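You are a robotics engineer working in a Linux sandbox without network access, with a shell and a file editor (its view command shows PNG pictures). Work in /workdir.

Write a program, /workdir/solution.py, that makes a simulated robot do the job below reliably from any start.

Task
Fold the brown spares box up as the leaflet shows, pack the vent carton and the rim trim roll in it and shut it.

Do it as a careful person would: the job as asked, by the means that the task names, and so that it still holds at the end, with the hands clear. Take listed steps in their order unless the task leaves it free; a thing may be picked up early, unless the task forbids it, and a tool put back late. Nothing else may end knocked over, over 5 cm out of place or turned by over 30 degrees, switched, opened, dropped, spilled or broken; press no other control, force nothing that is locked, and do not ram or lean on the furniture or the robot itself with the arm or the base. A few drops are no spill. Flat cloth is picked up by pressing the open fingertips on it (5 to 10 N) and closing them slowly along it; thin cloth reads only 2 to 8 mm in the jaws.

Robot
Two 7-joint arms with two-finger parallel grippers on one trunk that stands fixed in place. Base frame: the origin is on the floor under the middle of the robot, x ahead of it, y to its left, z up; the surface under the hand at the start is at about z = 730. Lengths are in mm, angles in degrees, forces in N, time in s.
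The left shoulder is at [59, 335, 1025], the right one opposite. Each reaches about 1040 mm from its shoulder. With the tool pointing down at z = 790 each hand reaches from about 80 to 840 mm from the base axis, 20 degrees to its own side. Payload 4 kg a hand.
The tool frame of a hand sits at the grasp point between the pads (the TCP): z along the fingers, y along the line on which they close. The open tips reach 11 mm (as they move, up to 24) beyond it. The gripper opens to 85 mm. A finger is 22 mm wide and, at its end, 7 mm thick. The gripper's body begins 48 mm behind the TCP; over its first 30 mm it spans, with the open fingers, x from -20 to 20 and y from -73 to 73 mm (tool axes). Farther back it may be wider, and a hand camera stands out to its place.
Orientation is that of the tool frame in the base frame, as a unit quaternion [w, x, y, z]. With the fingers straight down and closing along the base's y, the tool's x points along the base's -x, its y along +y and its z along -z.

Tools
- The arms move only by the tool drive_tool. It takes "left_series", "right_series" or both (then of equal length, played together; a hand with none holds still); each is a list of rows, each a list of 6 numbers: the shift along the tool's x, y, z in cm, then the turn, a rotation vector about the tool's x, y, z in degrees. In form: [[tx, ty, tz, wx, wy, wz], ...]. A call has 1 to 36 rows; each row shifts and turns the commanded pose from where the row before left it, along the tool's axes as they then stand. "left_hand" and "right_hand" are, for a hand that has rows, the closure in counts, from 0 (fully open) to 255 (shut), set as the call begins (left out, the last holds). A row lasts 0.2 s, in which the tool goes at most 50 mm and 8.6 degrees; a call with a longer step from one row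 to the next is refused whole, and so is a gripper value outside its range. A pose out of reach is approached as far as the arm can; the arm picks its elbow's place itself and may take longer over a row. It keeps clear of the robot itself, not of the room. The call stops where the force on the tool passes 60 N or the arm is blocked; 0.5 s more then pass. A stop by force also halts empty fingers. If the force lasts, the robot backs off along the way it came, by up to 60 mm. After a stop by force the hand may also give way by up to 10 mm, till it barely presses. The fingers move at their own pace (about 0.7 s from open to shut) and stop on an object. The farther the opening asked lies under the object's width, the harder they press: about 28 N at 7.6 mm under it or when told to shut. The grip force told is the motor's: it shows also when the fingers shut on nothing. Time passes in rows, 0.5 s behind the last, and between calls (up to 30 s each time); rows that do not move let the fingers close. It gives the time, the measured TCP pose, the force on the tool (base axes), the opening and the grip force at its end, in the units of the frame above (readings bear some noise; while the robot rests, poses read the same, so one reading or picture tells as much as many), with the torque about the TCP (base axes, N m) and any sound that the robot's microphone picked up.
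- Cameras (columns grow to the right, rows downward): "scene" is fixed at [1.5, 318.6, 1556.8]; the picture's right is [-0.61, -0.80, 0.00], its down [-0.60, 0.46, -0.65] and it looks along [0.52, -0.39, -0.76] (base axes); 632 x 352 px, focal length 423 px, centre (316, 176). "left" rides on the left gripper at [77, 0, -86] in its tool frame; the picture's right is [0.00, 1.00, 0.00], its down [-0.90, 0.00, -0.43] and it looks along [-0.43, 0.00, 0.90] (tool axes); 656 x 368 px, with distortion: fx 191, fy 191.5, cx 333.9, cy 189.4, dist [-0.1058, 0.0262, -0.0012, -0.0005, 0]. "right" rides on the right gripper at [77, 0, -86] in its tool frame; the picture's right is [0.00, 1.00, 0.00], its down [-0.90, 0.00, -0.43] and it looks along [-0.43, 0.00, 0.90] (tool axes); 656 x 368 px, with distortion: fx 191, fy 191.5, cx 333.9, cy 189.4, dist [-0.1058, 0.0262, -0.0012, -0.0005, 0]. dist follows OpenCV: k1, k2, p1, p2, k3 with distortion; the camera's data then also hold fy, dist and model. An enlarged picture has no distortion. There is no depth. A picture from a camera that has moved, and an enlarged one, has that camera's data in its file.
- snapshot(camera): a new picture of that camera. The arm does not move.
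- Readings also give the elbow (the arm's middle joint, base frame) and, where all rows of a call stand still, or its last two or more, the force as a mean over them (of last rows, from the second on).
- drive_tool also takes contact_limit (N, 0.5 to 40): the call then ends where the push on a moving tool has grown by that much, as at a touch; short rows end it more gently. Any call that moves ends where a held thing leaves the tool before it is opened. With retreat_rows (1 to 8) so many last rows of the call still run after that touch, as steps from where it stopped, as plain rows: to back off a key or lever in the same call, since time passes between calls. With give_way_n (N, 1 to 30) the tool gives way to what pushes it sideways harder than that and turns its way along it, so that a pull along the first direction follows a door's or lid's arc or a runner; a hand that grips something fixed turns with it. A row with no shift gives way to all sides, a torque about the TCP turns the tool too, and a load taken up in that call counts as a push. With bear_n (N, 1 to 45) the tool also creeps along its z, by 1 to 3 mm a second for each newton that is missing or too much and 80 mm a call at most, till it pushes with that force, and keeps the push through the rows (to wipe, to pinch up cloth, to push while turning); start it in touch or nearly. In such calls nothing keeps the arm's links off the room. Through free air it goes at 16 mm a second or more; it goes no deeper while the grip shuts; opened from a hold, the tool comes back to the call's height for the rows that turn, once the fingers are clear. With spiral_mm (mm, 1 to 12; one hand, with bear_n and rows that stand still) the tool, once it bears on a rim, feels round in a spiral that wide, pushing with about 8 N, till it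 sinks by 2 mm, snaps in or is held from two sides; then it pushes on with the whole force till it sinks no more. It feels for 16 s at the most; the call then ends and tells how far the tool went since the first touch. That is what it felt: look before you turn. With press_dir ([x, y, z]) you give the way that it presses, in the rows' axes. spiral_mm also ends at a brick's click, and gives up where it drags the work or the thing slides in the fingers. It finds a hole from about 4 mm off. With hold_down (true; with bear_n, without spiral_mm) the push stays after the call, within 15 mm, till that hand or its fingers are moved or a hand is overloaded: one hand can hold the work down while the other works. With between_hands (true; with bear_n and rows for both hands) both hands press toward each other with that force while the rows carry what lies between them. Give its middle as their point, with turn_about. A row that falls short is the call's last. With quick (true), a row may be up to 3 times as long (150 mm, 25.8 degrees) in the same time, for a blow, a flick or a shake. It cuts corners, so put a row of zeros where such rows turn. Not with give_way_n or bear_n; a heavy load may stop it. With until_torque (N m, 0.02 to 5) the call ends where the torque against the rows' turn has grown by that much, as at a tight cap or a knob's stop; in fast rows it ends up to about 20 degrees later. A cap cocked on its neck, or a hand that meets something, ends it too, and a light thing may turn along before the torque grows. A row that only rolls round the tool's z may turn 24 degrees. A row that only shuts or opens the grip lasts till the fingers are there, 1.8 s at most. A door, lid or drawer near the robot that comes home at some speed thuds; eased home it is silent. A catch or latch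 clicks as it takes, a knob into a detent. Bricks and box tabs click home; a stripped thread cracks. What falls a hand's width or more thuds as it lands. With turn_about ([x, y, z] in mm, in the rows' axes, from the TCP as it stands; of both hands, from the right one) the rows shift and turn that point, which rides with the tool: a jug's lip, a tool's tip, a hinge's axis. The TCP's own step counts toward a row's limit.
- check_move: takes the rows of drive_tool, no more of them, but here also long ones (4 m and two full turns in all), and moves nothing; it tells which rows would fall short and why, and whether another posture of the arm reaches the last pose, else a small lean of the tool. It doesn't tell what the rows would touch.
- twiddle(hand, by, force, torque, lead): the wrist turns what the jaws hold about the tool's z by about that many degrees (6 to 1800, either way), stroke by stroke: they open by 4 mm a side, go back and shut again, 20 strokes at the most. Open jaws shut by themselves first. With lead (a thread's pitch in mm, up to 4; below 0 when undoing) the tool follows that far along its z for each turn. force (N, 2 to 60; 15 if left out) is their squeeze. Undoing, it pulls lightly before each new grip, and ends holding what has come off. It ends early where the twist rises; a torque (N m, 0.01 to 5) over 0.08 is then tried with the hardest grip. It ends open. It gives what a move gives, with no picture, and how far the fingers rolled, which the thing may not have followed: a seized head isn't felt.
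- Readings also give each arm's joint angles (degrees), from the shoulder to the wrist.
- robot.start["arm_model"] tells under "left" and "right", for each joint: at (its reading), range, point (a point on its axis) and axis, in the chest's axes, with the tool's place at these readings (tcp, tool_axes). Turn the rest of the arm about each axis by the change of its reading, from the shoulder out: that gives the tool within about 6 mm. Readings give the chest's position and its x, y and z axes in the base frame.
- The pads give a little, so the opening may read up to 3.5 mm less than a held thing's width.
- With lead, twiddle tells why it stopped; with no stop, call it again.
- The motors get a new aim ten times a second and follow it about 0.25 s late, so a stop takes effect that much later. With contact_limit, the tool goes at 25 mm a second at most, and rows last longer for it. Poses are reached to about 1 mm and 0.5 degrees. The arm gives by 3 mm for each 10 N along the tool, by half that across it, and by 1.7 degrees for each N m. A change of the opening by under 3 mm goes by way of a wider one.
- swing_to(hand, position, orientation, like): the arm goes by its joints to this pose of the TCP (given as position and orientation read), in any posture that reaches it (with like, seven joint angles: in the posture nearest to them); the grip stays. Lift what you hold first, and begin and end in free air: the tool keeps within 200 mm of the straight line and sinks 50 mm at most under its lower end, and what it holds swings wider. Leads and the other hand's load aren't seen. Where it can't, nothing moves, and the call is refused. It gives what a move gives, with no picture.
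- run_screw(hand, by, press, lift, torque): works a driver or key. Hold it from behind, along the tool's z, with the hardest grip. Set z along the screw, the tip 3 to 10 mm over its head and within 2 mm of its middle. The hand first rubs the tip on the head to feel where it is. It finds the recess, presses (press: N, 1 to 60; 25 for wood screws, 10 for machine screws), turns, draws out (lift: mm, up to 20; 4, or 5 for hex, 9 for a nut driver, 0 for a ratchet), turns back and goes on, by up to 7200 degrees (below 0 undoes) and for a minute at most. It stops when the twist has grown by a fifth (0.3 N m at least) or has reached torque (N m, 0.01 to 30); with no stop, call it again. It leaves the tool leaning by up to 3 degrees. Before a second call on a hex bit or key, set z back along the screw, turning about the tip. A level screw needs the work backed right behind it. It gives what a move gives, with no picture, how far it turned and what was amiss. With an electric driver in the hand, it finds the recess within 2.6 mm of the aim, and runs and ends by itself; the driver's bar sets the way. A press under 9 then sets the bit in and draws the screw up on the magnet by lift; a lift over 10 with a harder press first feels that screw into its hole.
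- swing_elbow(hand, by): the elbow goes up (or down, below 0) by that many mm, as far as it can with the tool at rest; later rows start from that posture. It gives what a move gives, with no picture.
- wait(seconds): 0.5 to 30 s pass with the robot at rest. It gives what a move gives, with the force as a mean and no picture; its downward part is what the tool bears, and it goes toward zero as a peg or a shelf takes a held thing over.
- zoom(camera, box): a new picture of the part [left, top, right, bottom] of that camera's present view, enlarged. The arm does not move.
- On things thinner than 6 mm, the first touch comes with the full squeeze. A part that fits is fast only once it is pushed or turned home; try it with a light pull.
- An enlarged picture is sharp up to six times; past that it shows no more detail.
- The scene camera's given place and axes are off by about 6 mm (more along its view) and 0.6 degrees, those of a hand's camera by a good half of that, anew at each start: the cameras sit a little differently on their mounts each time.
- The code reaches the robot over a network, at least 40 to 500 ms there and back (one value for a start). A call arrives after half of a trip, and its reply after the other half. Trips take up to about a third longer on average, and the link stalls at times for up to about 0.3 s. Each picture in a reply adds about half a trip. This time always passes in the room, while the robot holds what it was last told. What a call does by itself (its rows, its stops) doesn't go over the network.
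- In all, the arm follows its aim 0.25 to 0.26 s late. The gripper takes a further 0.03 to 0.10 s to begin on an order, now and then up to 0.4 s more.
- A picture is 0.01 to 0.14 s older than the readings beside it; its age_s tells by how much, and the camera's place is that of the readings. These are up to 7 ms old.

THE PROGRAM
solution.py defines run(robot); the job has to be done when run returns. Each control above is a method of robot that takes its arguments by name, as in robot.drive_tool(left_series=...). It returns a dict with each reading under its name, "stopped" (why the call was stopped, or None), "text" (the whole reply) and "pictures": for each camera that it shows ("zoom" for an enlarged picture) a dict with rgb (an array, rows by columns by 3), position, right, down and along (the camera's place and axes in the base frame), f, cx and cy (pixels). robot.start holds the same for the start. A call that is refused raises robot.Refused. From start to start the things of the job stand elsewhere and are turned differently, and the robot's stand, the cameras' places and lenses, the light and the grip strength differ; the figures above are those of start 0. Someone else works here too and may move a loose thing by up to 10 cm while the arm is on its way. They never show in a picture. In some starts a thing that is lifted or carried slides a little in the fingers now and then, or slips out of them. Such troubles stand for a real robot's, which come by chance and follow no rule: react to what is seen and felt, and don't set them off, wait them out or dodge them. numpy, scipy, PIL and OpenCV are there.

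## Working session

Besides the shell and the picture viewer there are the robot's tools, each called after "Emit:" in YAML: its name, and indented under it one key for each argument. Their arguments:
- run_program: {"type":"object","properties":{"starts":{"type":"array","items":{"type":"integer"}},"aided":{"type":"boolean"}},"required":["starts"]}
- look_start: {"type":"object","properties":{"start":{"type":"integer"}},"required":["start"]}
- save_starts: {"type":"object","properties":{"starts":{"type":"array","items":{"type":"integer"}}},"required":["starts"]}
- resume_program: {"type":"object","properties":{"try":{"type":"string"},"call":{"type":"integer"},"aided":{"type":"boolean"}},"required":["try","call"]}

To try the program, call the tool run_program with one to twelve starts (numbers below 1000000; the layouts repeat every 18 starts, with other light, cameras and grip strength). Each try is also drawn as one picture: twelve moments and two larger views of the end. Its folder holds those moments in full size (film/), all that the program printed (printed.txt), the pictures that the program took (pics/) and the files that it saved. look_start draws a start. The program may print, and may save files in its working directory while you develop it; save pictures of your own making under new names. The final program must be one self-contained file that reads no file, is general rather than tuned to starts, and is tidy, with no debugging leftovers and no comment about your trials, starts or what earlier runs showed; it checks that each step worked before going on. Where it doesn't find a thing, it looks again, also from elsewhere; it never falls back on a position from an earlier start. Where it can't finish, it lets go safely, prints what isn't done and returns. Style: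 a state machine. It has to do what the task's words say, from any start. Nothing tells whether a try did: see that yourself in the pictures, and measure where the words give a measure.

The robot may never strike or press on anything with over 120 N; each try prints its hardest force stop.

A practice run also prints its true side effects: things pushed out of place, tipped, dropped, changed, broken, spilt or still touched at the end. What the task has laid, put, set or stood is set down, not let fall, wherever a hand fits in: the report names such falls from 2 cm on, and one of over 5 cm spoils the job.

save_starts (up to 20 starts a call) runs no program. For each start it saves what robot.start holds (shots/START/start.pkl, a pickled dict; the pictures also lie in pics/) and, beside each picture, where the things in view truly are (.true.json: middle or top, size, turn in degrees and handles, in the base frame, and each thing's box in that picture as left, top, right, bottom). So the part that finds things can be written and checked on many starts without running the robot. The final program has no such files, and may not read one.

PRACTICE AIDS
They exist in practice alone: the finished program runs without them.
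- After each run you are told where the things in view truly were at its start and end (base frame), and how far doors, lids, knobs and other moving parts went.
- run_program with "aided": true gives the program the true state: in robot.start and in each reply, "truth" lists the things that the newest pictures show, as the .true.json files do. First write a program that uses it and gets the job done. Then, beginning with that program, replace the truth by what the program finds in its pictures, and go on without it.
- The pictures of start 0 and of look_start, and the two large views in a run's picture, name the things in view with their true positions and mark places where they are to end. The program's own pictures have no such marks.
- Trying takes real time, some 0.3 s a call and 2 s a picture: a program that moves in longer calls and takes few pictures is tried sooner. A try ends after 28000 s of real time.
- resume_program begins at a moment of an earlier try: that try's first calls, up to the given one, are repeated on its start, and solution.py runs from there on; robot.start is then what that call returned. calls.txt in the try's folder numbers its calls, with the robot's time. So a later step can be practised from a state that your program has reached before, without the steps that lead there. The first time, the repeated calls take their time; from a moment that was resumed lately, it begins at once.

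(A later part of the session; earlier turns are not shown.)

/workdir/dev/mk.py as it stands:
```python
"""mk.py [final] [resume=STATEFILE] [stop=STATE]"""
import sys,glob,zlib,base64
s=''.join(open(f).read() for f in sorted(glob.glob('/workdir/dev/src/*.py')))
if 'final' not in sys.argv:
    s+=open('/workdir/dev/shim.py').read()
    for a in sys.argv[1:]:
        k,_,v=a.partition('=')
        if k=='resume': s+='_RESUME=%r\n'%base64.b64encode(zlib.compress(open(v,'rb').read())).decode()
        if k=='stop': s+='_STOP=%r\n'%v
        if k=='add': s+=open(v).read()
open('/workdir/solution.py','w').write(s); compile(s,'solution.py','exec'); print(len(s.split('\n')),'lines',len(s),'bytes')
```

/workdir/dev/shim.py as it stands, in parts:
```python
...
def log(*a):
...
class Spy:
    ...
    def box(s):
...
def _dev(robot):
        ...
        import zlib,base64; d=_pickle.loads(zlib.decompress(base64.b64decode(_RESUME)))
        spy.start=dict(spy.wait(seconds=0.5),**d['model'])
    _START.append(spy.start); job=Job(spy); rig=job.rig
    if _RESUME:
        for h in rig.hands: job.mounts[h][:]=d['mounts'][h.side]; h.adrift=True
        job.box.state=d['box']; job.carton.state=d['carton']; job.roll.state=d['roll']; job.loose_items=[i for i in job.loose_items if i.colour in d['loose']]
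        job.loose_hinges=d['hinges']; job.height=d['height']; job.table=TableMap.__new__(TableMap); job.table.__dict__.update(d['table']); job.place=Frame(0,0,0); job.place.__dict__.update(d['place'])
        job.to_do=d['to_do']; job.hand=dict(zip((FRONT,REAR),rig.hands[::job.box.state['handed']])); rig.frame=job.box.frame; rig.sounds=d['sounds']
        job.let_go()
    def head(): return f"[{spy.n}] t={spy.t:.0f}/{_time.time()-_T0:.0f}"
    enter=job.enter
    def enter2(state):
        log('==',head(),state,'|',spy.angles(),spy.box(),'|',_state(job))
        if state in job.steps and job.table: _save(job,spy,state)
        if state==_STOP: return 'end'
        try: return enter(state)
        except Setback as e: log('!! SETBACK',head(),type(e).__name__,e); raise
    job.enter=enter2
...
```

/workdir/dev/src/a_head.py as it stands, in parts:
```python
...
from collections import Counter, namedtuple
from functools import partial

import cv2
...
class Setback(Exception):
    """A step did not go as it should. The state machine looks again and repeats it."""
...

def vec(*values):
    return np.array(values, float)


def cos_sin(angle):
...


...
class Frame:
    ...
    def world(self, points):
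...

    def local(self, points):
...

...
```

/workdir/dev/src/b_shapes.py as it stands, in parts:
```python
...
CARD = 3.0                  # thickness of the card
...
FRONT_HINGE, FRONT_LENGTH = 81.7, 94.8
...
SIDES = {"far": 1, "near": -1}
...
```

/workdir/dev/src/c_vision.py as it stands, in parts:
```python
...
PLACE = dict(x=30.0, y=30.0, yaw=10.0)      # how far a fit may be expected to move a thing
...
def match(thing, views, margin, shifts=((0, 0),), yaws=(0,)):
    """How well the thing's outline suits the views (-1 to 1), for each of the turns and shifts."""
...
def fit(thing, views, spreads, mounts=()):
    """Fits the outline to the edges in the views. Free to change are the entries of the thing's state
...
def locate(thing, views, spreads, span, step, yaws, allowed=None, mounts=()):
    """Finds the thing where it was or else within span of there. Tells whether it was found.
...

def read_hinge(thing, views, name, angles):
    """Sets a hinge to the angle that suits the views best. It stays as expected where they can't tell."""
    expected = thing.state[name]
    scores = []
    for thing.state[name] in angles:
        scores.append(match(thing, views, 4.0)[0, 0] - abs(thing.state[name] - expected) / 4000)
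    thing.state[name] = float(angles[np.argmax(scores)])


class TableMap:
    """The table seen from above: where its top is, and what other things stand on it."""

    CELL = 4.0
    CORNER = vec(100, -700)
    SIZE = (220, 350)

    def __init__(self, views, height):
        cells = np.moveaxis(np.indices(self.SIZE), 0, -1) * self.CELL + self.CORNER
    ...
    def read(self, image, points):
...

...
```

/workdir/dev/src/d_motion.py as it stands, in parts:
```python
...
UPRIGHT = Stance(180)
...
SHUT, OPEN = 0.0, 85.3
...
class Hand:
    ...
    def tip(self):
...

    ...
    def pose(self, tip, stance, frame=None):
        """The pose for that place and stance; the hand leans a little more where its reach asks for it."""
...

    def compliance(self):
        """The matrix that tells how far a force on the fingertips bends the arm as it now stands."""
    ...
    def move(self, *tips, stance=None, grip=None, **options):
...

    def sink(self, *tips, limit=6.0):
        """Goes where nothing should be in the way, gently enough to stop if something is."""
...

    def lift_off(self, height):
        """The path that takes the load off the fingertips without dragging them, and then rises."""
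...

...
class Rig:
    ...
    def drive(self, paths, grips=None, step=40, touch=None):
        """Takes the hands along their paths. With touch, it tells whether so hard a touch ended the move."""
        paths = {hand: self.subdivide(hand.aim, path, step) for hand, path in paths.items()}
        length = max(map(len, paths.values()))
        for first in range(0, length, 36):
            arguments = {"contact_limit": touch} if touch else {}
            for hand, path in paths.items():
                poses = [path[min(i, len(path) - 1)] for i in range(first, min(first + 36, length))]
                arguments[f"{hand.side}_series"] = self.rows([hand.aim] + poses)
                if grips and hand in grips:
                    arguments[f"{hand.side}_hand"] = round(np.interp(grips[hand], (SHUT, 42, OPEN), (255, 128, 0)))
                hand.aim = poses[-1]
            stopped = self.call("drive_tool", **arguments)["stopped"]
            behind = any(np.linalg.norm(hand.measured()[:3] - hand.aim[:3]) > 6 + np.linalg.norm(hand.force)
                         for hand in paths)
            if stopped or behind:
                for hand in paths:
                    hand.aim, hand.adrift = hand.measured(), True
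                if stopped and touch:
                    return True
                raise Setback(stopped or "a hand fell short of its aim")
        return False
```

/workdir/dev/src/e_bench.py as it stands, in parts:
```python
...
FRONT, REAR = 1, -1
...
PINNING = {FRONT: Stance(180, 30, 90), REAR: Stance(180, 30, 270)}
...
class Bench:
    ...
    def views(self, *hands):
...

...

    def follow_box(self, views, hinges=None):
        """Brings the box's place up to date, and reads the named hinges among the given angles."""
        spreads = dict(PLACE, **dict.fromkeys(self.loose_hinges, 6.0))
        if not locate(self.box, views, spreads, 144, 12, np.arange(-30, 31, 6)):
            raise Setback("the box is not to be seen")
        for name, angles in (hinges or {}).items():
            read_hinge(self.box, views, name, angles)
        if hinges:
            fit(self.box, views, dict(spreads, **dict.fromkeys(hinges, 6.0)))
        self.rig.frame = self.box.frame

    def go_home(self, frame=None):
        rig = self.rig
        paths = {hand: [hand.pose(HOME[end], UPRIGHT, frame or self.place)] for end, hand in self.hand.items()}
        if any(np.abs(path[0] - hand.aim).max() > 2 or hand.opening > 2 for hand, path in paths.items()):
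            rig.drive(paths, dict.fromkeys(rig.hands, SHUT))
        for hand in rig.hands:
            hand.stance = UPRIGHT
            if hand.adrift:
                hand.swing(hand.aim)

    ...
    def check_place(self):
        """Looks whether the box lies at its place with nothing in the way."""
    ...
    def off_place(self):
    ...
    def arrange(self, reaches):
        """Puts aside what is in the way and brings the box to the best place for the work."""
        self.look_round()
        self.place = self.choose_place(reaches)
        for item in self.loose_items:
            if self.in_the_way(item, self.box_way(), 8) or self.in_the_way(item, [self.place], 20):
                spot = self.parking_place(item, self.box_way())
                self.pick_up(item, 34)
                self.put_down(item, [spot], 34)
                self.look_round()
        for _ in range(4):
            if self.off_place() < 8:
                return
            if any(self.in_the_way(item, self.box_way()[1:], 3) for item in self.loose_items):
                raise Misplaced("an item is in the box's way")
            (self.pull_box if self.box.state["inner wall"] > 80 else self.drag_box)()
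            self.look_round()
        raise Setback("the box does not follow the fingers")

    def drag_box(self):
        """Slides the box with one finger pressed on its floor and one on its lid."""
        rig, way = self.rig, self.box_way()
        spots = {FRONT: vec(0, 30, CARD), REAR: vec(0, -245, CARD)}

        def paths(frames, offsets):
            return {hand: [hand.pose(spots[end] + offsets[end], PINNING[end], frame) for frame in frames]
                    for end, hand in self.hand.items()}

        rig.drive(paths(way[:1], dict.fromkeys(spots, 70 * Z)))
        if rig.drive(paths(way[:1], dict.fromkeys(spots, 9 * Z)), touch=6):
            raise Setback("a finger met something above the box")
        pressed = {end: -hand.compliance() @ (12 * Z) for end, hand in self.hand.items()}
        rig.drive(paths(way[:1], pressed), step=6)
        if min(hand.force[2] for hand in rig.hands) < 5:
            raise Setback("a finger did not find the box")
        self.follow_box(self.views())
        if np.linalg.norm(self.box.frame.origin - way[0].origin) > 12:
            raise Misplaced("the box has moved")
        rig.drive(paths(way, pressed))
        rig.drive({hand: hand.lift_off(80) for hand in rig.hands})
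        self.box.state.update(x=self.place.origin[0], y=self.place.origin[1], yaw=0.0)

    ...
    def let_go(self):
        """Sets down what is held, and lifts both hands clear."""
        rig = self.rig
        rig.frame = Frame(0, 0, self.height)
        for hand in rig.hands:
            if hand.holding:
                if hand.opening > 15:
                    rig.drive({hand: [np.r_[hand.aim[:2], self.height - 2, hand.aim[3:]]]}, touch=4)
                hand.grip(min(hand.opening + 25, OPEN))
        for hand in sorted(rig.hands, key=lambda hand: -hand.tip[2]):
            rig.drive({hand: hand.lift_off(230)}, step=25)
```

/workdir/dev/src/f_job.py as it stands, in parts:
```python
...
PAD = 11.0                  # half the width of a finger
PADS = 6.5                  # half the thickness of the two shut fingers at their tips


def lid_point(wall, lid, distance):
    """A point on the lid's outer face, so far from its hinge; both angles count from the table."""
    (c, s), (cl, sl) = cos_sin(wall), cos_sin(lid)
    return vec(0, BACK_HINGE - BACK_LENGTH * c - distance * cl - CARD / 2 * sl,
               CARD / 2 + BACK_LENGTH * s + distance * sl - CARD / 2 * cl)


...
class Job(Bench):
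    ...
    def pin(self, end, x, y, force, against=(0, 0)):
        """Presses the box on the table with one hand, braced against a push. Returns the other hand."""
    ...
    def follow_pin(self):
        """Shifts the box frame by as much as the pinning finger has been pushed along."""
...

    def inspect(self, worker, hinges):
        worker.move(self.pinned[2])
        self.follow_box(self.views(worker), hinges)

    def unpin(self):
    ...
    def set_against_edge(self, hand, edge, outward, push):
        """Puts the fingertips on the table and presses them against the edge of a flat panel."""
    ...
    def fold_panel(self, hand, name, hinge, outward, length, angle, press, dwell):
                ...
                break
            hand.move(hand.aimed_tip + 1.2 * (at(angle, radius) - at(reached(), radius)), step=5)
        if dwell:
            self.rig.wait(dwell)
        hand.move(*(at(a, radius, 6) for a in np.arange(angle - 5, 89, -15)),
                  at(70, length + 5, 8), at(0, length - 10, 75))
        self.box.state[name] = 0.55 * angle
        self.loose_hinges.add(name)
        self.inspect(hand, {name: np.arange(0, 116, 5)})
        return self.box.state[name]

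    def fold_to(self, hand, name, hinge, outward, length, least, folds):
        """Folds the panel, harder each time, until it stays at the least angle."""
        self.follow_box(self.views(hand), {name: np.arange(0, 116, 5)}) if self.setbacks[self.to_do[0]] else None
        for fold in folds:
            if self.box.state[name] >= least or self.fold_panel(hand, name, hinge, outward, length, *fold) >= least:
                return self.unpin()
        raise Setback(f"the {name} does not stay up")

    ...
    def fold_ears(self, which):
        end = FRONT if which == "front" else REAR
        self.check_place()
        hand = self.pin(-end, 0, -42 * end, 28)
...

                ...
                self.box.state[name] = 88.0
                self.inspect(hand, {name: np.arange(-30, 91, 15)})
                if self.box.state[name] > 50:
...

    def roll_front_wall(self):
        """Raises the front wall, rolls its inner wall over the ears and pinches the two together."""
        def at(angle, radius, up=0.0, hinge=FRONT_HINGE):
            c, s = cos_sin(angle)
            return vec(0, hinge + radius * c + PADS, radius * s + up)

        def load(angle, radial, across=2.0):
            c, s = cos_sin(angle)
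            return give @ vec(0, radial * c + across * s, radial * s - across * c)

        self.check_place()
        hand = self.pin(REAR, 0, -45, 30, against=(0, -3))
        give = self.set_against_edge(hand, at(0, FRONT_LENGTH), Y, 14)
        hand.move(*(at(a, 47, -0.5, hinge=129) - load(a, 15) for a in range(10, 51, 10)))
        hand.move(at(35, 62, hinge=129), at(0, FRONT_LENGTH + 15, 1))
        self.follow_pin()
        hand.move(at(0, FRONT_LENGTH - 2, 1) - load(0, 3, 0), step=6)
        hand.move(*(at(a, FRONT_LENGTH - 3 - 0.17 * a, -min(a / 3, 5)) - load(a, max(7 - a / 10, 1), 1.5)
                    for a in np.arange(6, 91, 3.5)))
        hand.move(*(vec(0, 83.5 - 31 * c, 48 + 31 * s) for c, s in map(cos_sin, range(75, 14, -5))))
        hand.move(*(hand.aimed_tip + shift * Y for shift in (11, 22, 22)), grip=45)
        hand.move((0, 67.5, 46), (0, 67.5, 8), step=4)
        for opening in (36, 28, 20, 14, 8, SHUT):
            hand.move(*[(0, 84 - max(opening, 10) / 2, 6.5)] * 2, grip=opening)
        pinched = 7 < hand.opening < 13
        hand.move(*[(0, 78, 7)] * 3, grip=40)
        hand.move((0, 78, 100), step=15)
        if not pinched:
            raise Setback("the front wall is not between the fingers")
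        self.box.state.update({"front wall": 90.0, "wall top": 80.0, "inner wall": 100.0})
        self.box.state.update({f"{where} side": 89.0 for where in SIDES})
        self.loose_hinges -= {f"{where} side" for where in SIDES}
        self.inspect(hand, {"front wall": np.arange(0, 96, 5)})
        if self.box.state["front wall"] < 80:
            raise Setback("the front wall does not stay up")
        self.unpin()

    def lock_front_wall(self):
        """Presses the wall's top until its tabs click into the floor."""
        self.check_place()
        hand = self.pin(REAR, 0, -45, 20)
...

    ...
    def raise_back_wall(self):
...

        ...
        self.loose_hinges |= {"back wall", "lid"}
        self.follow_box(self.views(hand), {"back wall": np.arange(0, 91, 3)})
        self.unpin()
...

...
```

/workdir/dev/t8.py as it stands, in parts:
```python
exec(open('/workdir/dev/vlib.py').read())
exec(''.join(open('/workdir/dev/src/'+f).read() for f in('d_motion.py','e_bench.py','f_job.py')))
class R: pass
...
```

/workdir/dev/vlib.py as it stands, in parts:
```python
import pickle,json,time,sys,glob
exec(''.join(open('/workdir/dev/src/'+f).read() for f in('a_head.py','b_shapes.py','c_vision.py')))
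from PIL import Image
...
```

```bash
cd /workdir; cat > dev/ed.py <<'E'
def sub(f,old,new,count=1):
    p='/workdir/dev/src/'+f if '/' not in f else f; s=open(p).read()
    assert s.count(old)==count,(f,s.count(old),old[:60]); open(p,'w').write(s.replace(old,new))
def between(f,a,b,new):
    p='/workdir/dev/src/'+f if '/' not in f else f; s=open(p).read(); i=s.index(a); j=s.index(b,i); open(p,'w').write(s[:i]+new+s[j:])
E
python3 - <<'E'
exec(open('/workdir/dev/ed.py').read())
sub('a_head.py','from functools import partial\n','from contextlib import suppress\nfrom functools import partial\n')
sub('a_head.py','''def vec(''','''class Slipped(Setback):
    """What was between the fingers has left them."""


def vec(''')
sub('d_motion.py','''                if stopped and touch:
''','''                if stopped and "left the tool" in stopped:
                    raise Slipped(stopped)
                if stopped and touch:
''')
between('c_vision.py','def read_hinge','class TableMap','''def read_hinges(thing, views, shapes):
    """Gives the thing that one of the shapes (hinge angles by name) which suits the views best.
    It stays as expected where they can't tell."""
    expected = dict(thing.state)

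    def score(shape):
        thing.state.update(shape)
        return match(thing, views, 4.0)[0, 0] - max(abs(shape[name] - expected[name]) for name in shape) / 4000

    thing.state.update(max(shapes, key=score))


def angles_of(name, first, last, step):
    return [{name: float(angle)} for angle in range(first, last + 1, step)]


''')
between('e_bench.py','    def follow_box','    def go_home','''    def follow_box(self, views, shapes=None):
        """Brings the box's place up to date, and reads which of the given shapes it has."""
        spreads = dict(PLACE, **dict.fromkeys(self.loose_hinges, 6.0))
        if not locate(self.box, views, spreads, 144, 12, np.arange(-30, 31, 6)):
            raise Setback("the box is not to be seen")
        if shapes:
            read_hinges(self.box, views, shapes)
            fit(self.box, views, dict(spreads, **dict.fromkeys(shapes[0], 6.0)))
        self.rig.frame = self.box.frame

''')
sub('e_bench.py','''            if self.off_place() < 8:
                return
''','''            if self.off_place() < 8 + 3 * attempt:
                return
''')
sub('e_bench.py','''        for _ in range(4):
            if self.off''','''        for attempt in range(4):
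            if self.off''')
sub('e_bench.py','''        rig.drive(paths(way, pressed))
''','''        for end, hand in self.hand.items():
            pull = way[-1].local(way[-1].world(spots[end])) - way[-1].local(way[0].world(spots[end]))
            pull /= max(np.linalg.norm(pull), 5.0)
            pressed[end] += hand.compliance() @ (5 * pull) + 2.5 * pull
        rig.drive(paths(way, pressed))
''')
sub('e_bench.py','way[-1].local(way[-1].world(spots[end])) - ','spots[end] - ')
between('e_bench.py','        for hand in sorted(rig.hands, key','\n\n#' if False else '            rig.drive({hand: hand.lift_off(230)}, step=25)\n','''        middle = (rig.left.tip[1] + rig.right.tip[1]) / 2
        for hand in sorted(rig.hands, key=lambda hand: -hand.tip[2]):
            path = hand.lift_off(200)
            apart = max(0.0, 150 - hand.outward * (hand.tip[1] - middle))
''')
sub('e_bench.py','            rig.drive({hand: hand.lift_off(230)}, step=25)\n','            rig.drive({hand: path + [path[-1] + np.r_[apart * hand.outward * Y, 0, 0, 0]]}, step=25)\n')
f='f_job.py'
sub(f,'''    def inspect(self, worker, hinges):
        worker.move(self.pinned[2])
        self.follow_box(self.views(worker), hinges)
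''','''    def inspect(self, worker, shapes):
        worker.move(self.pinned[2])
        self.follow_box(self.views(worker), shapes)
''')
sub(f,'self.inspect(hand, {name: np.arange(0, 116, 5)})','self.inspect(hand, angles_of(name, 0, 115, 5))')
sub(f,'''        self.follow_box(self.views(hand), {name: np.arange(0, 116, 5)}) if self.setbacks[self.to_do[0]] else None
''','''        if self.setbacks[self.to_do[0]]:
            self.inspect(hand, angles_of(name, 0, 115, 5))
''')
sub(f,'{name: np.arange(-30, 91, 15)}','angles_of(name, -30, 90, 15)')
sub(f,'{"back wall": np.arange(0, 91, 3)}','angles_of("back wall", 0, 90, 3)')
between(f,'    def roll_front_wall','    def lock_front_wall','''    def roll_front_wall(self):
        """Raises the front wall, rolls its inner wall over the ears and pinches the two together."""
        self.check_place()
        hand = self.pin(REAR, 0, -45, 30, against=(0, -3))
        if self.setbacks[self.to_do[0]]:
            self.inspect(hand, FRONT_SHAPES)
        if self.box.state["inner wall"] < 70:
            if self.box.state["front wall"] < 15:
                self.raise_front_wall(hand)
            else:
                self.push_front_wall(hand)
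            self.pinch_front_wall(hand)
            self.inspect(hand, FRONT_SHAPES)
        if self.box.state["front wall"] < 80 or self.box.state["inner wall"] < 70:
            raise Setback("the front wall does not stay up")
        self.unpin()

    def raise_front_wall(self, hand):
        """Creases the flat wall's top, then swings the wall up and its inner wall over."""
        def at(angle, radius, up=0.0, hinge=FRONT_HINGE):
            c, s = cos_sin(angle)
            return vec(0, hinge + radius * c + PADS, radius * s + up)

        def load(angle, radial, across=2.0):
            c, s = cos_sin(angle)
            return give @ vec(0, radial * c + across * s, radial * s - across * c)

        give = self.set_against_edge(hand, at(0, FRONT_LENGTH), Y, 14)
        hand.move(*(at(a, 47, -0.5, hinge=129) - load(a, 15) for a in range(10, 51, 10)))
        hand.move(at(35, 62, hinge=129), at(0, FRONT_LENGTH + 15, 1))
        self.follow_pin()
        hand.move(at(0, FRONT_LENGTH - 2, 1) - load(0, 3, 0), step=6)
        self.box.state.update(HALF_ROLLED)
        hand.move(*(at(a, FRONT_LENGTH - 3 - 0.17 * a, -min(a / 3, 5)) - load(a, max(7 - a / 10, 1), 1.5)
                    for a in np.arange(6, 91, 3.5)))
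        hand.move(*(vec(0, 83.5 - 31 * c, 48 + 31 * s) for c, s in map(cos_sin, range(75, 14, -5))))

    def push_front_wall(self, hand):
        """Does the same for a wall that stands half folded."""
        path = [inner_wall_point(*angles, 28) + PADS * Y
                for angles in np.linspace([self.box.state[name] for name in ROLLED], (88, 56, 26), 12)]
        hand.move(path[0] + (0, 20, 60))
        hand.sink(path[0] + (0, 20, -4))
        hand.move(path[0] - 4 * Z, *(point - 2 * Z for point in path[1:]), (0, 53.5, 56), step=6)

    def pinch_front_wall(self, hand):
        """With one finger on the inner wall, opens the hand over the wall, goes down and shuts it."""
        hand.move(*(hand.aimed_tip + shift * Y for shift in (11, 22, 22)), grip=45)
        hand.move((0, 67.5, 46), (0, 67.5, 8), step=4)
        for opening in (36, 28, 20, 14, 8, SHUT, SHUT):
            with suppress(Slipped):
                hand.move(*[(0, 84 - max(opening, 10) / 2, 6.5)] * 2, grip=opening)
        if 7 < hand.opening < 13:
            self.box.state.update(ROLLED, **{f"{where} side": 89.0 for where in SIDES})
            self.loose_hinges -= {f"{where} side" for where in SIDES}
        hand.move(*[(0, 78, 7)] * 3, grip=40)
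        hand.move((0, 78, 100), step=15)

''')
sub(f,'''def lid_point(''','''# The shapes that the front wall rests in: from flat to half rolled, and rolled right over.
HALF_ROLLED = {"front wall": 51.0, "wall top": 55.0, "inner wall": 27.0}
ROLLED = {"front wall": 90.0, "wall top": 80.0, "inner wall": 100.0}
FRONT_SHAPES = [{name: share * angle for name, angle in HALF_ROLLED.items()}
                for share in np.arange(0, 1.45, 0.1)] + [ROLLED]


def inner_wall_point(wall, top, inner, distance):
    """A point on the inner wall's outer face, so far from its hinge, with the three hinges at these angles."""
    c, s = cos_sin(np.cumsum([wall, top, inner]))
    lengths = vec(45.0, 6.7, distance)
    return vec(0, FRONT_HINGE + lengths @ c + CARD / 2 * s[-1], CARD / 2 + lengths @ s - CARD / 2 * c[-1])


def lid_point(''')
sub(f,'fingers at their tips\n\n\n# The shapes','fingers at their tips\n\n# The shapes')
sub('/workdir/dev/shim.py',"hinges=None):\n        try: return fb(views,hinges)","hinges=None):\n        try: return fb(views,hinges)")
E
python3 dev/mk.py resume=runs/032_start4/state_177.pkl add=<(echo "_RETRY=1") ; cat >> dev/shim.py <<'E'
E
python3 - <<'E'
exec(open('/workdir/dev/ed.py').read())
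sub('/workdir/dev/shim.py',"        job.let_go()\n","        job.let_go(); job.setbacks[job.to_do[0]]=globals().get('_RETRY',0)\n")
E
python3 dev/mk.py resume=runs/032_start4/state_177.pkl add=<(echo "_RETRY=1")
```

```text
1513 lines 445773 bytes
1513 lines 445827 bytes
```

Emit:
resume_program:
  try: "runs/032_start4"
  call: 177
  aided: true

```text
start 4: the program ran to its end; ended at 466 s after 75 calls; force stops 0; side effects: none; picture: runs/033_start4/film.png
truly, at the start (base frame, mm): brown spares box middle [466.0, -7.0, 731.0], turned 174.0 degrees; vent carton middle [385.0, 251.0, 744.0], turned 99.0 degrees; brown spares box inside top [466.0, -9.0, 733.0], turned 174.0 degrees; rim trim roll middle [594.0, 234.0, 740.0], turned 11.0 degrees; brown spares box inner wall middle [482.0, 147.0, 731.0], turned to 0.0 degrees (shut 90.0, open 0.0); brown spares box back wall middle [456.0, -111.0, 731.0], turned to -0.0 degrees (shut 90.0, open 0.0); brown spares box wall top middle [479.0, 122.0, 731.0], turned to -0.0 degrees (shut 90.0, open 0.0); brown spares box front wall middle [477.0, 96.0, 731.0], turned to -0.0 degrees (shut 90.0, open 0.0); brown spares box lid middle [446.0, -210.0, 731.0], turned to 0.0 degrees (shut 90.0, open 0.0); brown spares box right back ear middle [337.0, -98.0, 731.0], turned to 0.0 degrees (shut 90.0, open 0.0); brown spares box left front ear middle [595.0, 87.0, 731.0], turned to -0.0 degrees (shut 90.0, open 0.0); brown spares box left back ear middle [574.0, -123.0, 731.0], turned to 0.0 degrees (shut 90.0, open 0.0); brown spares box right side middle [348.0, 5.0, 731.0], turned to 0.0 degrees (shut 90.0, open 0.0); brown spares box right lid wing middle [337.0, -201.0, 731.0], turned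 to 0.0 degrees (shut 90.0, open 0.0); brown spares box left side middle [585.0, -19.0, 731.0], turned to 0.0 degrees (shut 90.0, open 0.0); brown spares box left lid wing middle [554.0, -224.0, 731.0], turned to 0.0 degrees (shut 90.0, open 0.0)
truly, at the end (base frame, mm): brown spares box middle [478.0, 49.0, 732.0], turned -180.0 degrees; vent carton middle [329.0, 261.0, 744.0], turned 0.0 degrees; brown spares box inside top [478.0, 47.0, 733.0], turned -180.0 degrees; rim trim roll middle [642.0, 220.0, 740.0], turned 11.0 degrees; brown spares box inner wall middle [478.0, 147.0, 782.0], turned to 43.9 degrees (shut 90.0, open 0.0); brown spares box wall top middle [477.0, 164.0, 764.0], turned to 55.9 degrees (shut 90.0, open 0.0); brown spares box right front ear middle [409.0, 128.0, 755.0], turned to 87.0 degrees (shut 90.0, open 0.0); brown spares box front wall middle [478.0, 148.0, 746.0], turned to 40.8 degrees (shut 90.0, open 0.0); brown spares box left front ear middle [546.0, 128.0, 755.0], turned to 88.6 degrees (shut 90.0, open 0.0); brown spares box lid flap middle [480.0, -249.0, 732.0], turned to 0.5 degrees (shut 90.0, open 0.0); brown spares box right side middle [381.0, 49.0, 754.0], turned to 87.5 degrees (shut 90.0, open 0.0); brown spares box left side middle [575.0, 50.0, 754.0], turned to 87.8 degrees (shut 90.0, open 0.0); brown spares box lid middle [479.0, -154.0, 731.0], turned to 0.0 degrees (shut 90.0, open 0.0); brown spares box right back ear middle [406.0, -31.0, 755.0], turned to 85.4 degrees (shut 90.0, open 0.0); brown spares box left back ear middle [550.0, -31.0, 755.0], turned to 85.5 degrees (shut 90.0, open 0.0); brown spares box left lid wing middle [588.0, -157.0, 732.0], turned to 0.1 degrees (shut 90.0, open 0.0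)
truly, parts that move: brown spares box inner wall turns from 90 (shut) to 0 (open) degrees: 0 at the start, 0 to 76.5 on the way, 43.9 at the end; brown spares box back wall turns from 90 (shut) to 0 (open) degrees: -0 at the start, -1.6 to 1.7 on the way, -0 at the end; brown spares box wall top turns from 90 (shut) to 0 (open) degrees: -0 at the start, -0 to 98.3 on the way, 55.9 at the end; brown spares box front wall turns from 90 (shut) to 0 (open) degrees: -0 at the start, -0.1 to 90.6 on the way, 40.8 at the end; brown spares box lid turns from 90 (shut) to 0 (open) degrees: 0 at the start, -0.8 to 1.8 on the way, 0 at the end; brown spares box right back ear turns from 90 (shut) to 0 (open) degrees: 0 at the start, -27.5 to 166.6 on the way, 85.4 at the end; brown spares box left front ear turns from 90 (shut) to 0 (open) degrees: -0 at the start, -27.9 to 169.9 on the way, 88.6 at the end; brown spares box left back ear turns from 90 (shut) to 0 (open) degrees: 0 at the start, -27.9 to 167.2 on the way, 85.5 at the end
roll the front wall: the box is not to be seen
roll the front wall: the things are not where the work needs them
arrange: a finger met something above the box
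roll the front wall: the things are not where the work needs them
arrange: a finger met something above the box
Not done: roll the front wall, lock the front wall, fold the far wing, fold the near wing, fold the flap, raise the back wall, pack the vent carton, pack the rim trim roll, shut the lid
```

```bash
cd /workdir; cat > dev/lg.sh <<'E'
#!/bin/bash
# lg.sh RUN [from-pattern] [lines]
d=$(ls -d /workdir/runs/$1* | tail -1)
awk -v p="${2:-.}" '$0~p{f=1} f' $d/log.txt | grep -v -e ITEM -e go_home -e 'let_go' | sed -E 's/ +/ /g; s/\[ /[/g; s/ \]/]/g; s/ t=([0-9]+)\/[0-9]+/ t\1/; s/ w0\.[0-9]//g' | sed -E "${STRIP:-s/ (NS|FS|NFE|FFE|NBE|FBE|fs|ns|ffe|fbe|nfe|nbe)=-?[0-9]+\??//g}" | cut -c1-${W:-190} | head -${3:-80}
E
chmod +x dev/lg.sh; dev/lg.sh 033
```

```text
== [3] t354 roll the front wall | FW=84 WT=85 IW=39 BW=2 LID=2 box [464.0, 102.0, 872.0] 177.0 29 | est (463.1,-8.4,729.6) -2.9
 [8] t357 LOOK q=0.09 est (463.1,-8.4,729.6) -2.9 | box [479.0, 56.0, 912.0] 180.0 18 
!! SETBACK [8] t357 Setback the box is not to be seen
== [8] t357 recover | FW=88 WT=88 IW=75 BW=-2 LID=-1 box [479.0, 56.0, 912.0] 180.0 18 | est (463.1,-8.4,729.6) -2.9
 TEXT stopped in row 6 (left hand): the force on the tool changed by as much as was asked; the commanded pose now lies on the row's line, as far along as the tool got
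== [12] t374 roll the front wall | FW=52 WT=56 IW=44 box [479.0, 45.0, 731.0] -180.0 0 | est (463.1,-8.4,729.6) -2.9
 [16] t376 LOOK q=0.78 est (476.9,44.0,729.6) 0.6 | box [479.0, 45.0, 731.0] -180.0 0 
!! SETBACK [16] t376 Misplaced the things are not where the work needs them
== [16] t376 arrange | FW=52 WT=56 IW=44 box [479.0, 45.0, 731.0] -180.0 0 | est (476.9,44.0,729.6) 0.6
 [21] t381 LOOK q=0.78 est (476.9,44.0,729.6) 0.6 | box [479.0, 45.0, 731.0] -180.0 0 
 PLACE [460. -10. 729.6] 1
 [22] t384 pick_up r [459.2 -300.6 261.8] e[-0.8 -0.6 1.8] F[0.5 0.7 -0.1] FW=52 WT=56 IW=44
 [23] t388 pick_up l [382.8 249.2 228.8] e[-0.2 -0.6 -1.4] F[-0.6 0.2 -0.1] w85.4 FW=52 WT=56 IW=44
 [25] t390 pick_up l [383. 249.5 59.5] e[-0.3 0.2 -0.5] F[0.8 -0.7 0.2] w85.4 FW=52 WT=56 IW=44
 [27] t391 pick_up l [384.1 251.4 36.8] e[0.5 1.2 -0.2] F[0.2 0.8 -0.1] w85.4 FW=52 WT=56 IW=44
 [28] t393 pick_up l [383.9 251.6 1.6] e[0.3 1.5 -0.4] F[-0.2 0.7 -0.8] w85.4 FW=52 WT=56 IW=44
 [29] t395 pick_up l [384. 251.7 2.1] e[0.4 1.6 0.1] F[0.2 0.2 0.] w47.4 FW=52 WT=56 IW=44
 [30] t396 pick_up l [384.7 251.6 36.1] e[1.1 1.4 0.1] F[-1.1 -0.2 -0.7] w47.4 FW=52 WT=56 IW=44
 [31] t400 put_down l [330.6 260.8 36.4] e[0.6 0.8 0.4] F[-1.1 -0.5 -0.7] w47.4 FW=52 WT=56 IW=44
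 TEXT stopped in row 1 (left hand): the force on the tool changed by as much as was asked; the commanded pose now lies on the row's line, as far along as the tool got
 [32] t402 put_down l [330.4 260.6 1.7] e[0. 0. 0.] F[-0.9 -0.5 0.7] w47.4 FW=52 WT=56 IW=44
 [33] t404 put_down l [330.5 260.6 1.7] e[0.1 0. 0.] F[0.1 -0.2 -0.2] w62.5 FW=52 WT=56 IW=44
 [34] t405 put_down l [328.5 261.9 72.8] e[-1.5 1.9 0.8] F[0.1 -0.2 0.5] w62.5 FW=52 WT=56 IW=44
 [35] t407 put_down l [330.1 259.4 230.3] e[0.1 -0.6 0.3] F[0.7 1.1 -0.2] w62.5 FW=52 WT=56 IW=44
 [39] t410 LOOK q=0.77 est (476.3,44.1,729.6) 0.8 | box [479.0, 45.0, 731.0] -180.0 0 
 [40] t413 pick_up r [458.9 -299.9 260.9] e[-1.1 0.1 0.9] F[-0.6 -0.4 0.6] FW=52 WT=56 IW=44
 [41] t414 pick_up l [590.9 233.7 230.5] e[-1.9 1.3 -0.1] F[-1. -0.7 -0.4] w84.9 FW=52 WT=56 IW=44
 [43] t417 pick_up l [592.3 232.6 58.5] e[-1.1 -0.7 -1.5] F[0.2 -0.3 0.] w84.9 FW=52 WT=56 IW=44
 [45] t419 pick_up l [591.5 233. 36.] e[-1.6 -0.9 -1.] F[0.9 -0.6 0.6] w84.9 FW=52 WT=56 IW=44
 [46] t421 pick_up l [593.1 232.7 0.6] e[-0. -1.2 -1.4] F[0.4 0.6 0.] w84.9 FW=52 WT=56 IW=44
 [47] t422 pick_up l [593. 233. 1.3] e[-0.1 -0.9 -0.7] F[-0.3 0.4 0.6] w54.8 FW=52 WT=56 IW=44
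 [48] t424 pick_up l [593.9 233.1 36.3] e[0.8 -0.8 0.3] F[-0.3 0. -0.8] w54.8 FW=52 WT=56 IW=44
 [49] t425 put_down l [640.4 220. 35.3] e[0.4 -0. -0.7] F[-0.2 -0.2 -0.3] w54.8 FW=52 WT=56 IW=44
 TEXT stopped in row 1 (left hand): the force on the tool changed by as much as was asked; the commanded pose now lies on the row's line, as far along as the tool got
 [50] t428 put_down l [640.6 219.5 1.1] e[0. 0. 0.] F[0.3 0.4 -0.1] w54.8 FW=52 WT=56 IW=44
 [51] t429 put_down l [640.6 219.5 1.] e[0. 0. -0.1] F[-0.4 -0.2 0.1] w70.4 FW=52 WT=56 IW=44
 [52] t430 put_down l [638.7 219.5 72.9] e[-1.3 -0.5 0.9] F[0.3 0.3 -0.8] w70.4 FW=52 WT=56 IW=44
 [53] t432 put_down l [640.4 221.3 231.] e[0.4 1.3 1.] F[-0.2 -0.2 0.3] w70.4 FW=52 WT=56 IW=44
 [57] t435 LOOK q=0.75 est (477.0,44.0,729.6) 0.5 | box [479.0, 45.0, 731.0] -180.0 0 
 [58] t438 drag_box l [0.8 28.6 72.1] e[0.8 -1.4 -0.9] F[0.2 0.3 0.3] r [-1.3 -242.7 75.] e[-1.3 2.3 2.] F[0.6 0.5 0.3] FW=52 WT=56 IW=44
 TEXT stopped in row 2 (left hand): the force on the tool changed by as much as was asked; the commanded pose now lies on the row's line, as far along as the tool got
 [59] t441 drag_box l [0.5 27.6 24.6] e[0. 0. 0.] F[-0.7 -0.9 2.5] r [-0.7 -244.2 21.] e[0. 0. 0.] F[-0.1 -0.5 0.] FW=46 WT=68 IW=54
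!! SETBACK [59] t441 Setback a finger met something above the box
== [59] t441 recover | FW=46 WT=68 IW=54 box [478.0, 46.0, 731.0] -180.0 0 | est (477.0,44.0,729.6) 0.5
== [61] t447 roll the front wall | FW=46 WT=56 IW=44 box [478.0, 46.0, 732.0] -180.0 0 | est (477.0,44.0,729.6) 0.5
 [66] t450 LOOK q=0.76 est (476.6,44.5,729.6) 0.7 | box [478.0, 46.0, 732.0] -180.0 0 
!! SETBACK [66] t450 Misplaced the things are not where the work needs them
== [66] t450 arrange | FW=46 WT=56 IW=44 box [478.0, 46.0, 732.0] -180.0 0 | est (476.6,44.5,729.6) 0.7
 [71] t455 LOOK q=0.76 est (476.2,44.4,729.6) 0.8 | box [478.0, 46.0, 732.0] -180.0 0 
 PLACE [460. 10. 729.6] 1
 [72] t458 drag_box l [-0.5 29.4 72.2] e[-0.5 -0.6 -0.8] F[0. 0.7 -0.7] r [-1.6 -245.4 72.6] e[-1.6 -0.4 -0.4] F[-0.7 0. 0.9] FW=46 WT=56 IW=44
 TEXT stopped in row 2 (left hand): the force on the tool changed by as much as was asked; the commanded pose now lies on the row's line, as far along as the tool got
 [73] t461 drag_box l [-0.2 30. 25.] e[0. 0. 0.] F[-0.5 -0.2 2.8] r [-2.7 -244.2 22.5] e[0. 0. 0.] F[-0.5 0.2 0.4] FW=38 WT=70 IW=54
!! SETBACK [73] t461 Setback a finger met something above the box
== [73] t461 give up | FW=38 WT=70 IW=54 box [478.0, 49.0, 732.0] -180.0 0 | est (476.2,44.4,729.6) 0.8
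== END [75] t466 ['roll the front wall', 'lock the front wall', 'fold the far wing', 'fold the near wing', 'fold the flap', 'raise the back wall', 'pack the vent carton', 'pack the rim trim 
```

```bash
cd /workdir; python3 - <<'E'
exec(open('/workdir/dev/ed.py').read())
sub('e_bench.py','spots = {FRONT: vec(0, 30, CARD), REAR: vec(0, -245, CARD)}','spots = {FRONT: vec(0, 0, CARD), REAR: vec(0, -245, CARD)}')
sub('e_bench.py','hand.pose(spots[end] + offsets[end], PINNING[end], frame)','hand.pose(spots[end] + offsets[end], UPRIGHT, frame)')
sub('e_bench.py','rig.drive(paths(way[:1], dict.fromkeys(spots, 70 * Z)))','rig.drive(paths(way[:1], dict.fromkeys(spots, 90 * Z)))')
E
python3 dev/mk.py
```

```text
1511 lines 75181 bytes
```

Emit:
run_program:
  starts: [0]
  aided: true

```text
start 0: the program ran to its end; ended at 443 s after 241 calls; force stops 0; side effects: none; picture: runs/034_start0/film.png
truly, at the start (base frame, mm): brown spares box middle [526.0, -147.0, 731.0], turned -162.0 degrees; vent carton middle [483.0, 134.0, 744.0], turned -38.0 degrees; brown spares box inside top [527.0, -148.0, 733.0], turned -162.0 degrees; rim trim roll middle [363.0, 76.0, 740.0], turned 39.0 degrees; brown spares box back wall middle [558.0, -246.0, 731.0], turned to -0.0 degrees (shut 90.0, open 0.0); brown spares box right back ear middle [445.0, -282.0, 731.0], turned to 0.0 degrees (shut 90.0, open 0.0); brown spares box right side middle [413.0, -183.0, 731.0], turned to 0.0 degrees (shut 90.0, open 0.0); brown spares box lid middle [589.0, -340.0, 731.0], turned to 0.0 degrees (shut 90.0, open 0.0); brown spares box right lid wing middle [486.0, -376.0, 731.0], turned to 0.0 degrees (shut 90.0, open 0.0); brown spares box front wall middle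 [494.0, -47.0, 731.0], turned to -0.0 degrees (shut 90.0, open 0.0); brown spares box left back ear middle [671.0, -209.0, 731.0], turned to 0.0 degrees (shut 90.0, open 0.0); brown spares box left side middle [640.0, -110.0, 731.0], turned to 0.0 degrees (shut 90.0, open 0.0); brown spares box right front ear middle [380.0, -82.0, 731.0], turned to -0.0 degrees (shut 90.0, open 0.0); brown spares box wall top middle [486.0, -23.0, 731.0], turned to -0.0 degrees (shut 90.0, open 0.0); brown spares box left lid wing middle [694.0, -309.0, 731.0], turned to 0.0 degrees (shut 90.0, open 0.0); brown spares box inner wall middle [479.0, 1.0, 731.0], turned to 0.0 degrees (shut 90.0, open 0.0)
truly, at the end (base frame, mm): brown spares box middle [467.0, -162.0, 732.0], turned -177.0 degrees; vent carton middle [483.0, 134.0, 744.0], turned -38.0 degrees; brown spares box inside top [467.0, -163.0, 733.0], turned -177.0 degrees; rim trim roll middle [363.0, 76.0, 740.0], turned 39.0 degrees; brown spares box wall top middle [463.0, -83.0, 777.0], turned to 85.9 degrees (shut 90.0, open 0.0); brown spares box front wall middle [463.0, -80.0, 754.0], turned to 89.4 degrees (shut 90.0, open 0.0); brown spares box inner wall middle [463.0, -87.0, 755.0], turned to 93.1 degrees (shut 90.0, open 0.0); brown spares box right front ear middle [395.0, -87.0, 754.0], turned to 89.6 degrees (shut 90.0, open 0.0); brown spares box left back ear middle [542.0, -238.0, 754.0], turned to 86.1 degrees (shut 90.0, open 0.0); brown spares box lid middle [477.0, -365.0, 731.0], turned to 0.0 degrees (shut 90.0, open 0.0); brown spares box right back ear middle [400.0, -245.0, 754.0], turned to 86.5 degrees (shut 90.0, open 0.0); brown spares box back wall middle [472.0, -266.0, 732.0], turned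 to -0.0 degrees (shut 90.0, open 0.0); brown spares box left side middle [564.0, -157.0, 754.0], turned to 89.2 degrees (shut 90.0, open 0.0); brown spares box left lid wing middle [587.0, -362.0, 732.0], turned to 0.2 degrees (shut 90.0, open 0.0); brown spares box right lid wing middle [368.0, -373.0, 732.0], turned to 0.6 degrees (shut 90.0, open 0.0); brown spares box lid flap middle [482.0, -459.0, 732.0], turned to 0.2 degrees (shut 90.0, open 0.0)
truly, parts that move: brown spares box back wall turns from 90 (shut) to 0 (open) degrees: -0 at the start, -0 to 0.4 on the way, -0 at the end; brown spares box right back ear turns from 90 (shut) to 0 (open) degrees: 0 at the start, -26.5 to 168.3 on the way, 86.5 at the end; brown spares box right side turns from 90 (shut) to 0 (open) degrees: 0 at the start, 0 to 145.5 on the way, 89 at the end; brown spares box lid turns from 90 (shut) to 0 (open) degrees: 0 at the start, -0.3 to 0 on the way, 0 at the end; brown spares box right lid wing turns from 90 (shut) to 0 (open) degrees: 0 at the start, 0 to 0.6 on the way, 0.6 at the end; brown spares box front wall turns from 90 (shut) to 0 (open) degrees: -0 at the start, -0.1 to 90.6 on the way, 89.4 at the end; brown spares box left back ear turns from 90 (shut) to 0 (open) degrees: 0 at the start, -27.9 to 167.3 on the way, 86.1 at the end; brown spares box left side turns from 90 (shut) to 0 (open) degrees: 0 at the start, 0 to 146.4 on the way, 89.2 at the end
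fold the far side: the things are not where the work needs them
roll the front wall: the finger slid over the panel's edge
roll the front wall: the finger slid over the panel's edge
roll the front wall: a hand fell short of its aim
fold the far wing: stopped in row 8 (left hand): the arm was blocked (hand on something outside); the commanded pose is now the measured one
fold the far wing: stopped in row 8 (left hand): the arm was blocked (hand on something outside); the commanded pose is now the measured one
fold the far wing: stopped in row 8 (left hand): the arm was blocked (hand on something outside); the commanded pose is now the measured one
fold the far wing: a hand fell short of its aim
Not done: fold the far wing, fold the near wing, fold the flap, raise the back wall, pack the vent carton, pack the rim trim roll, shut the lid
```

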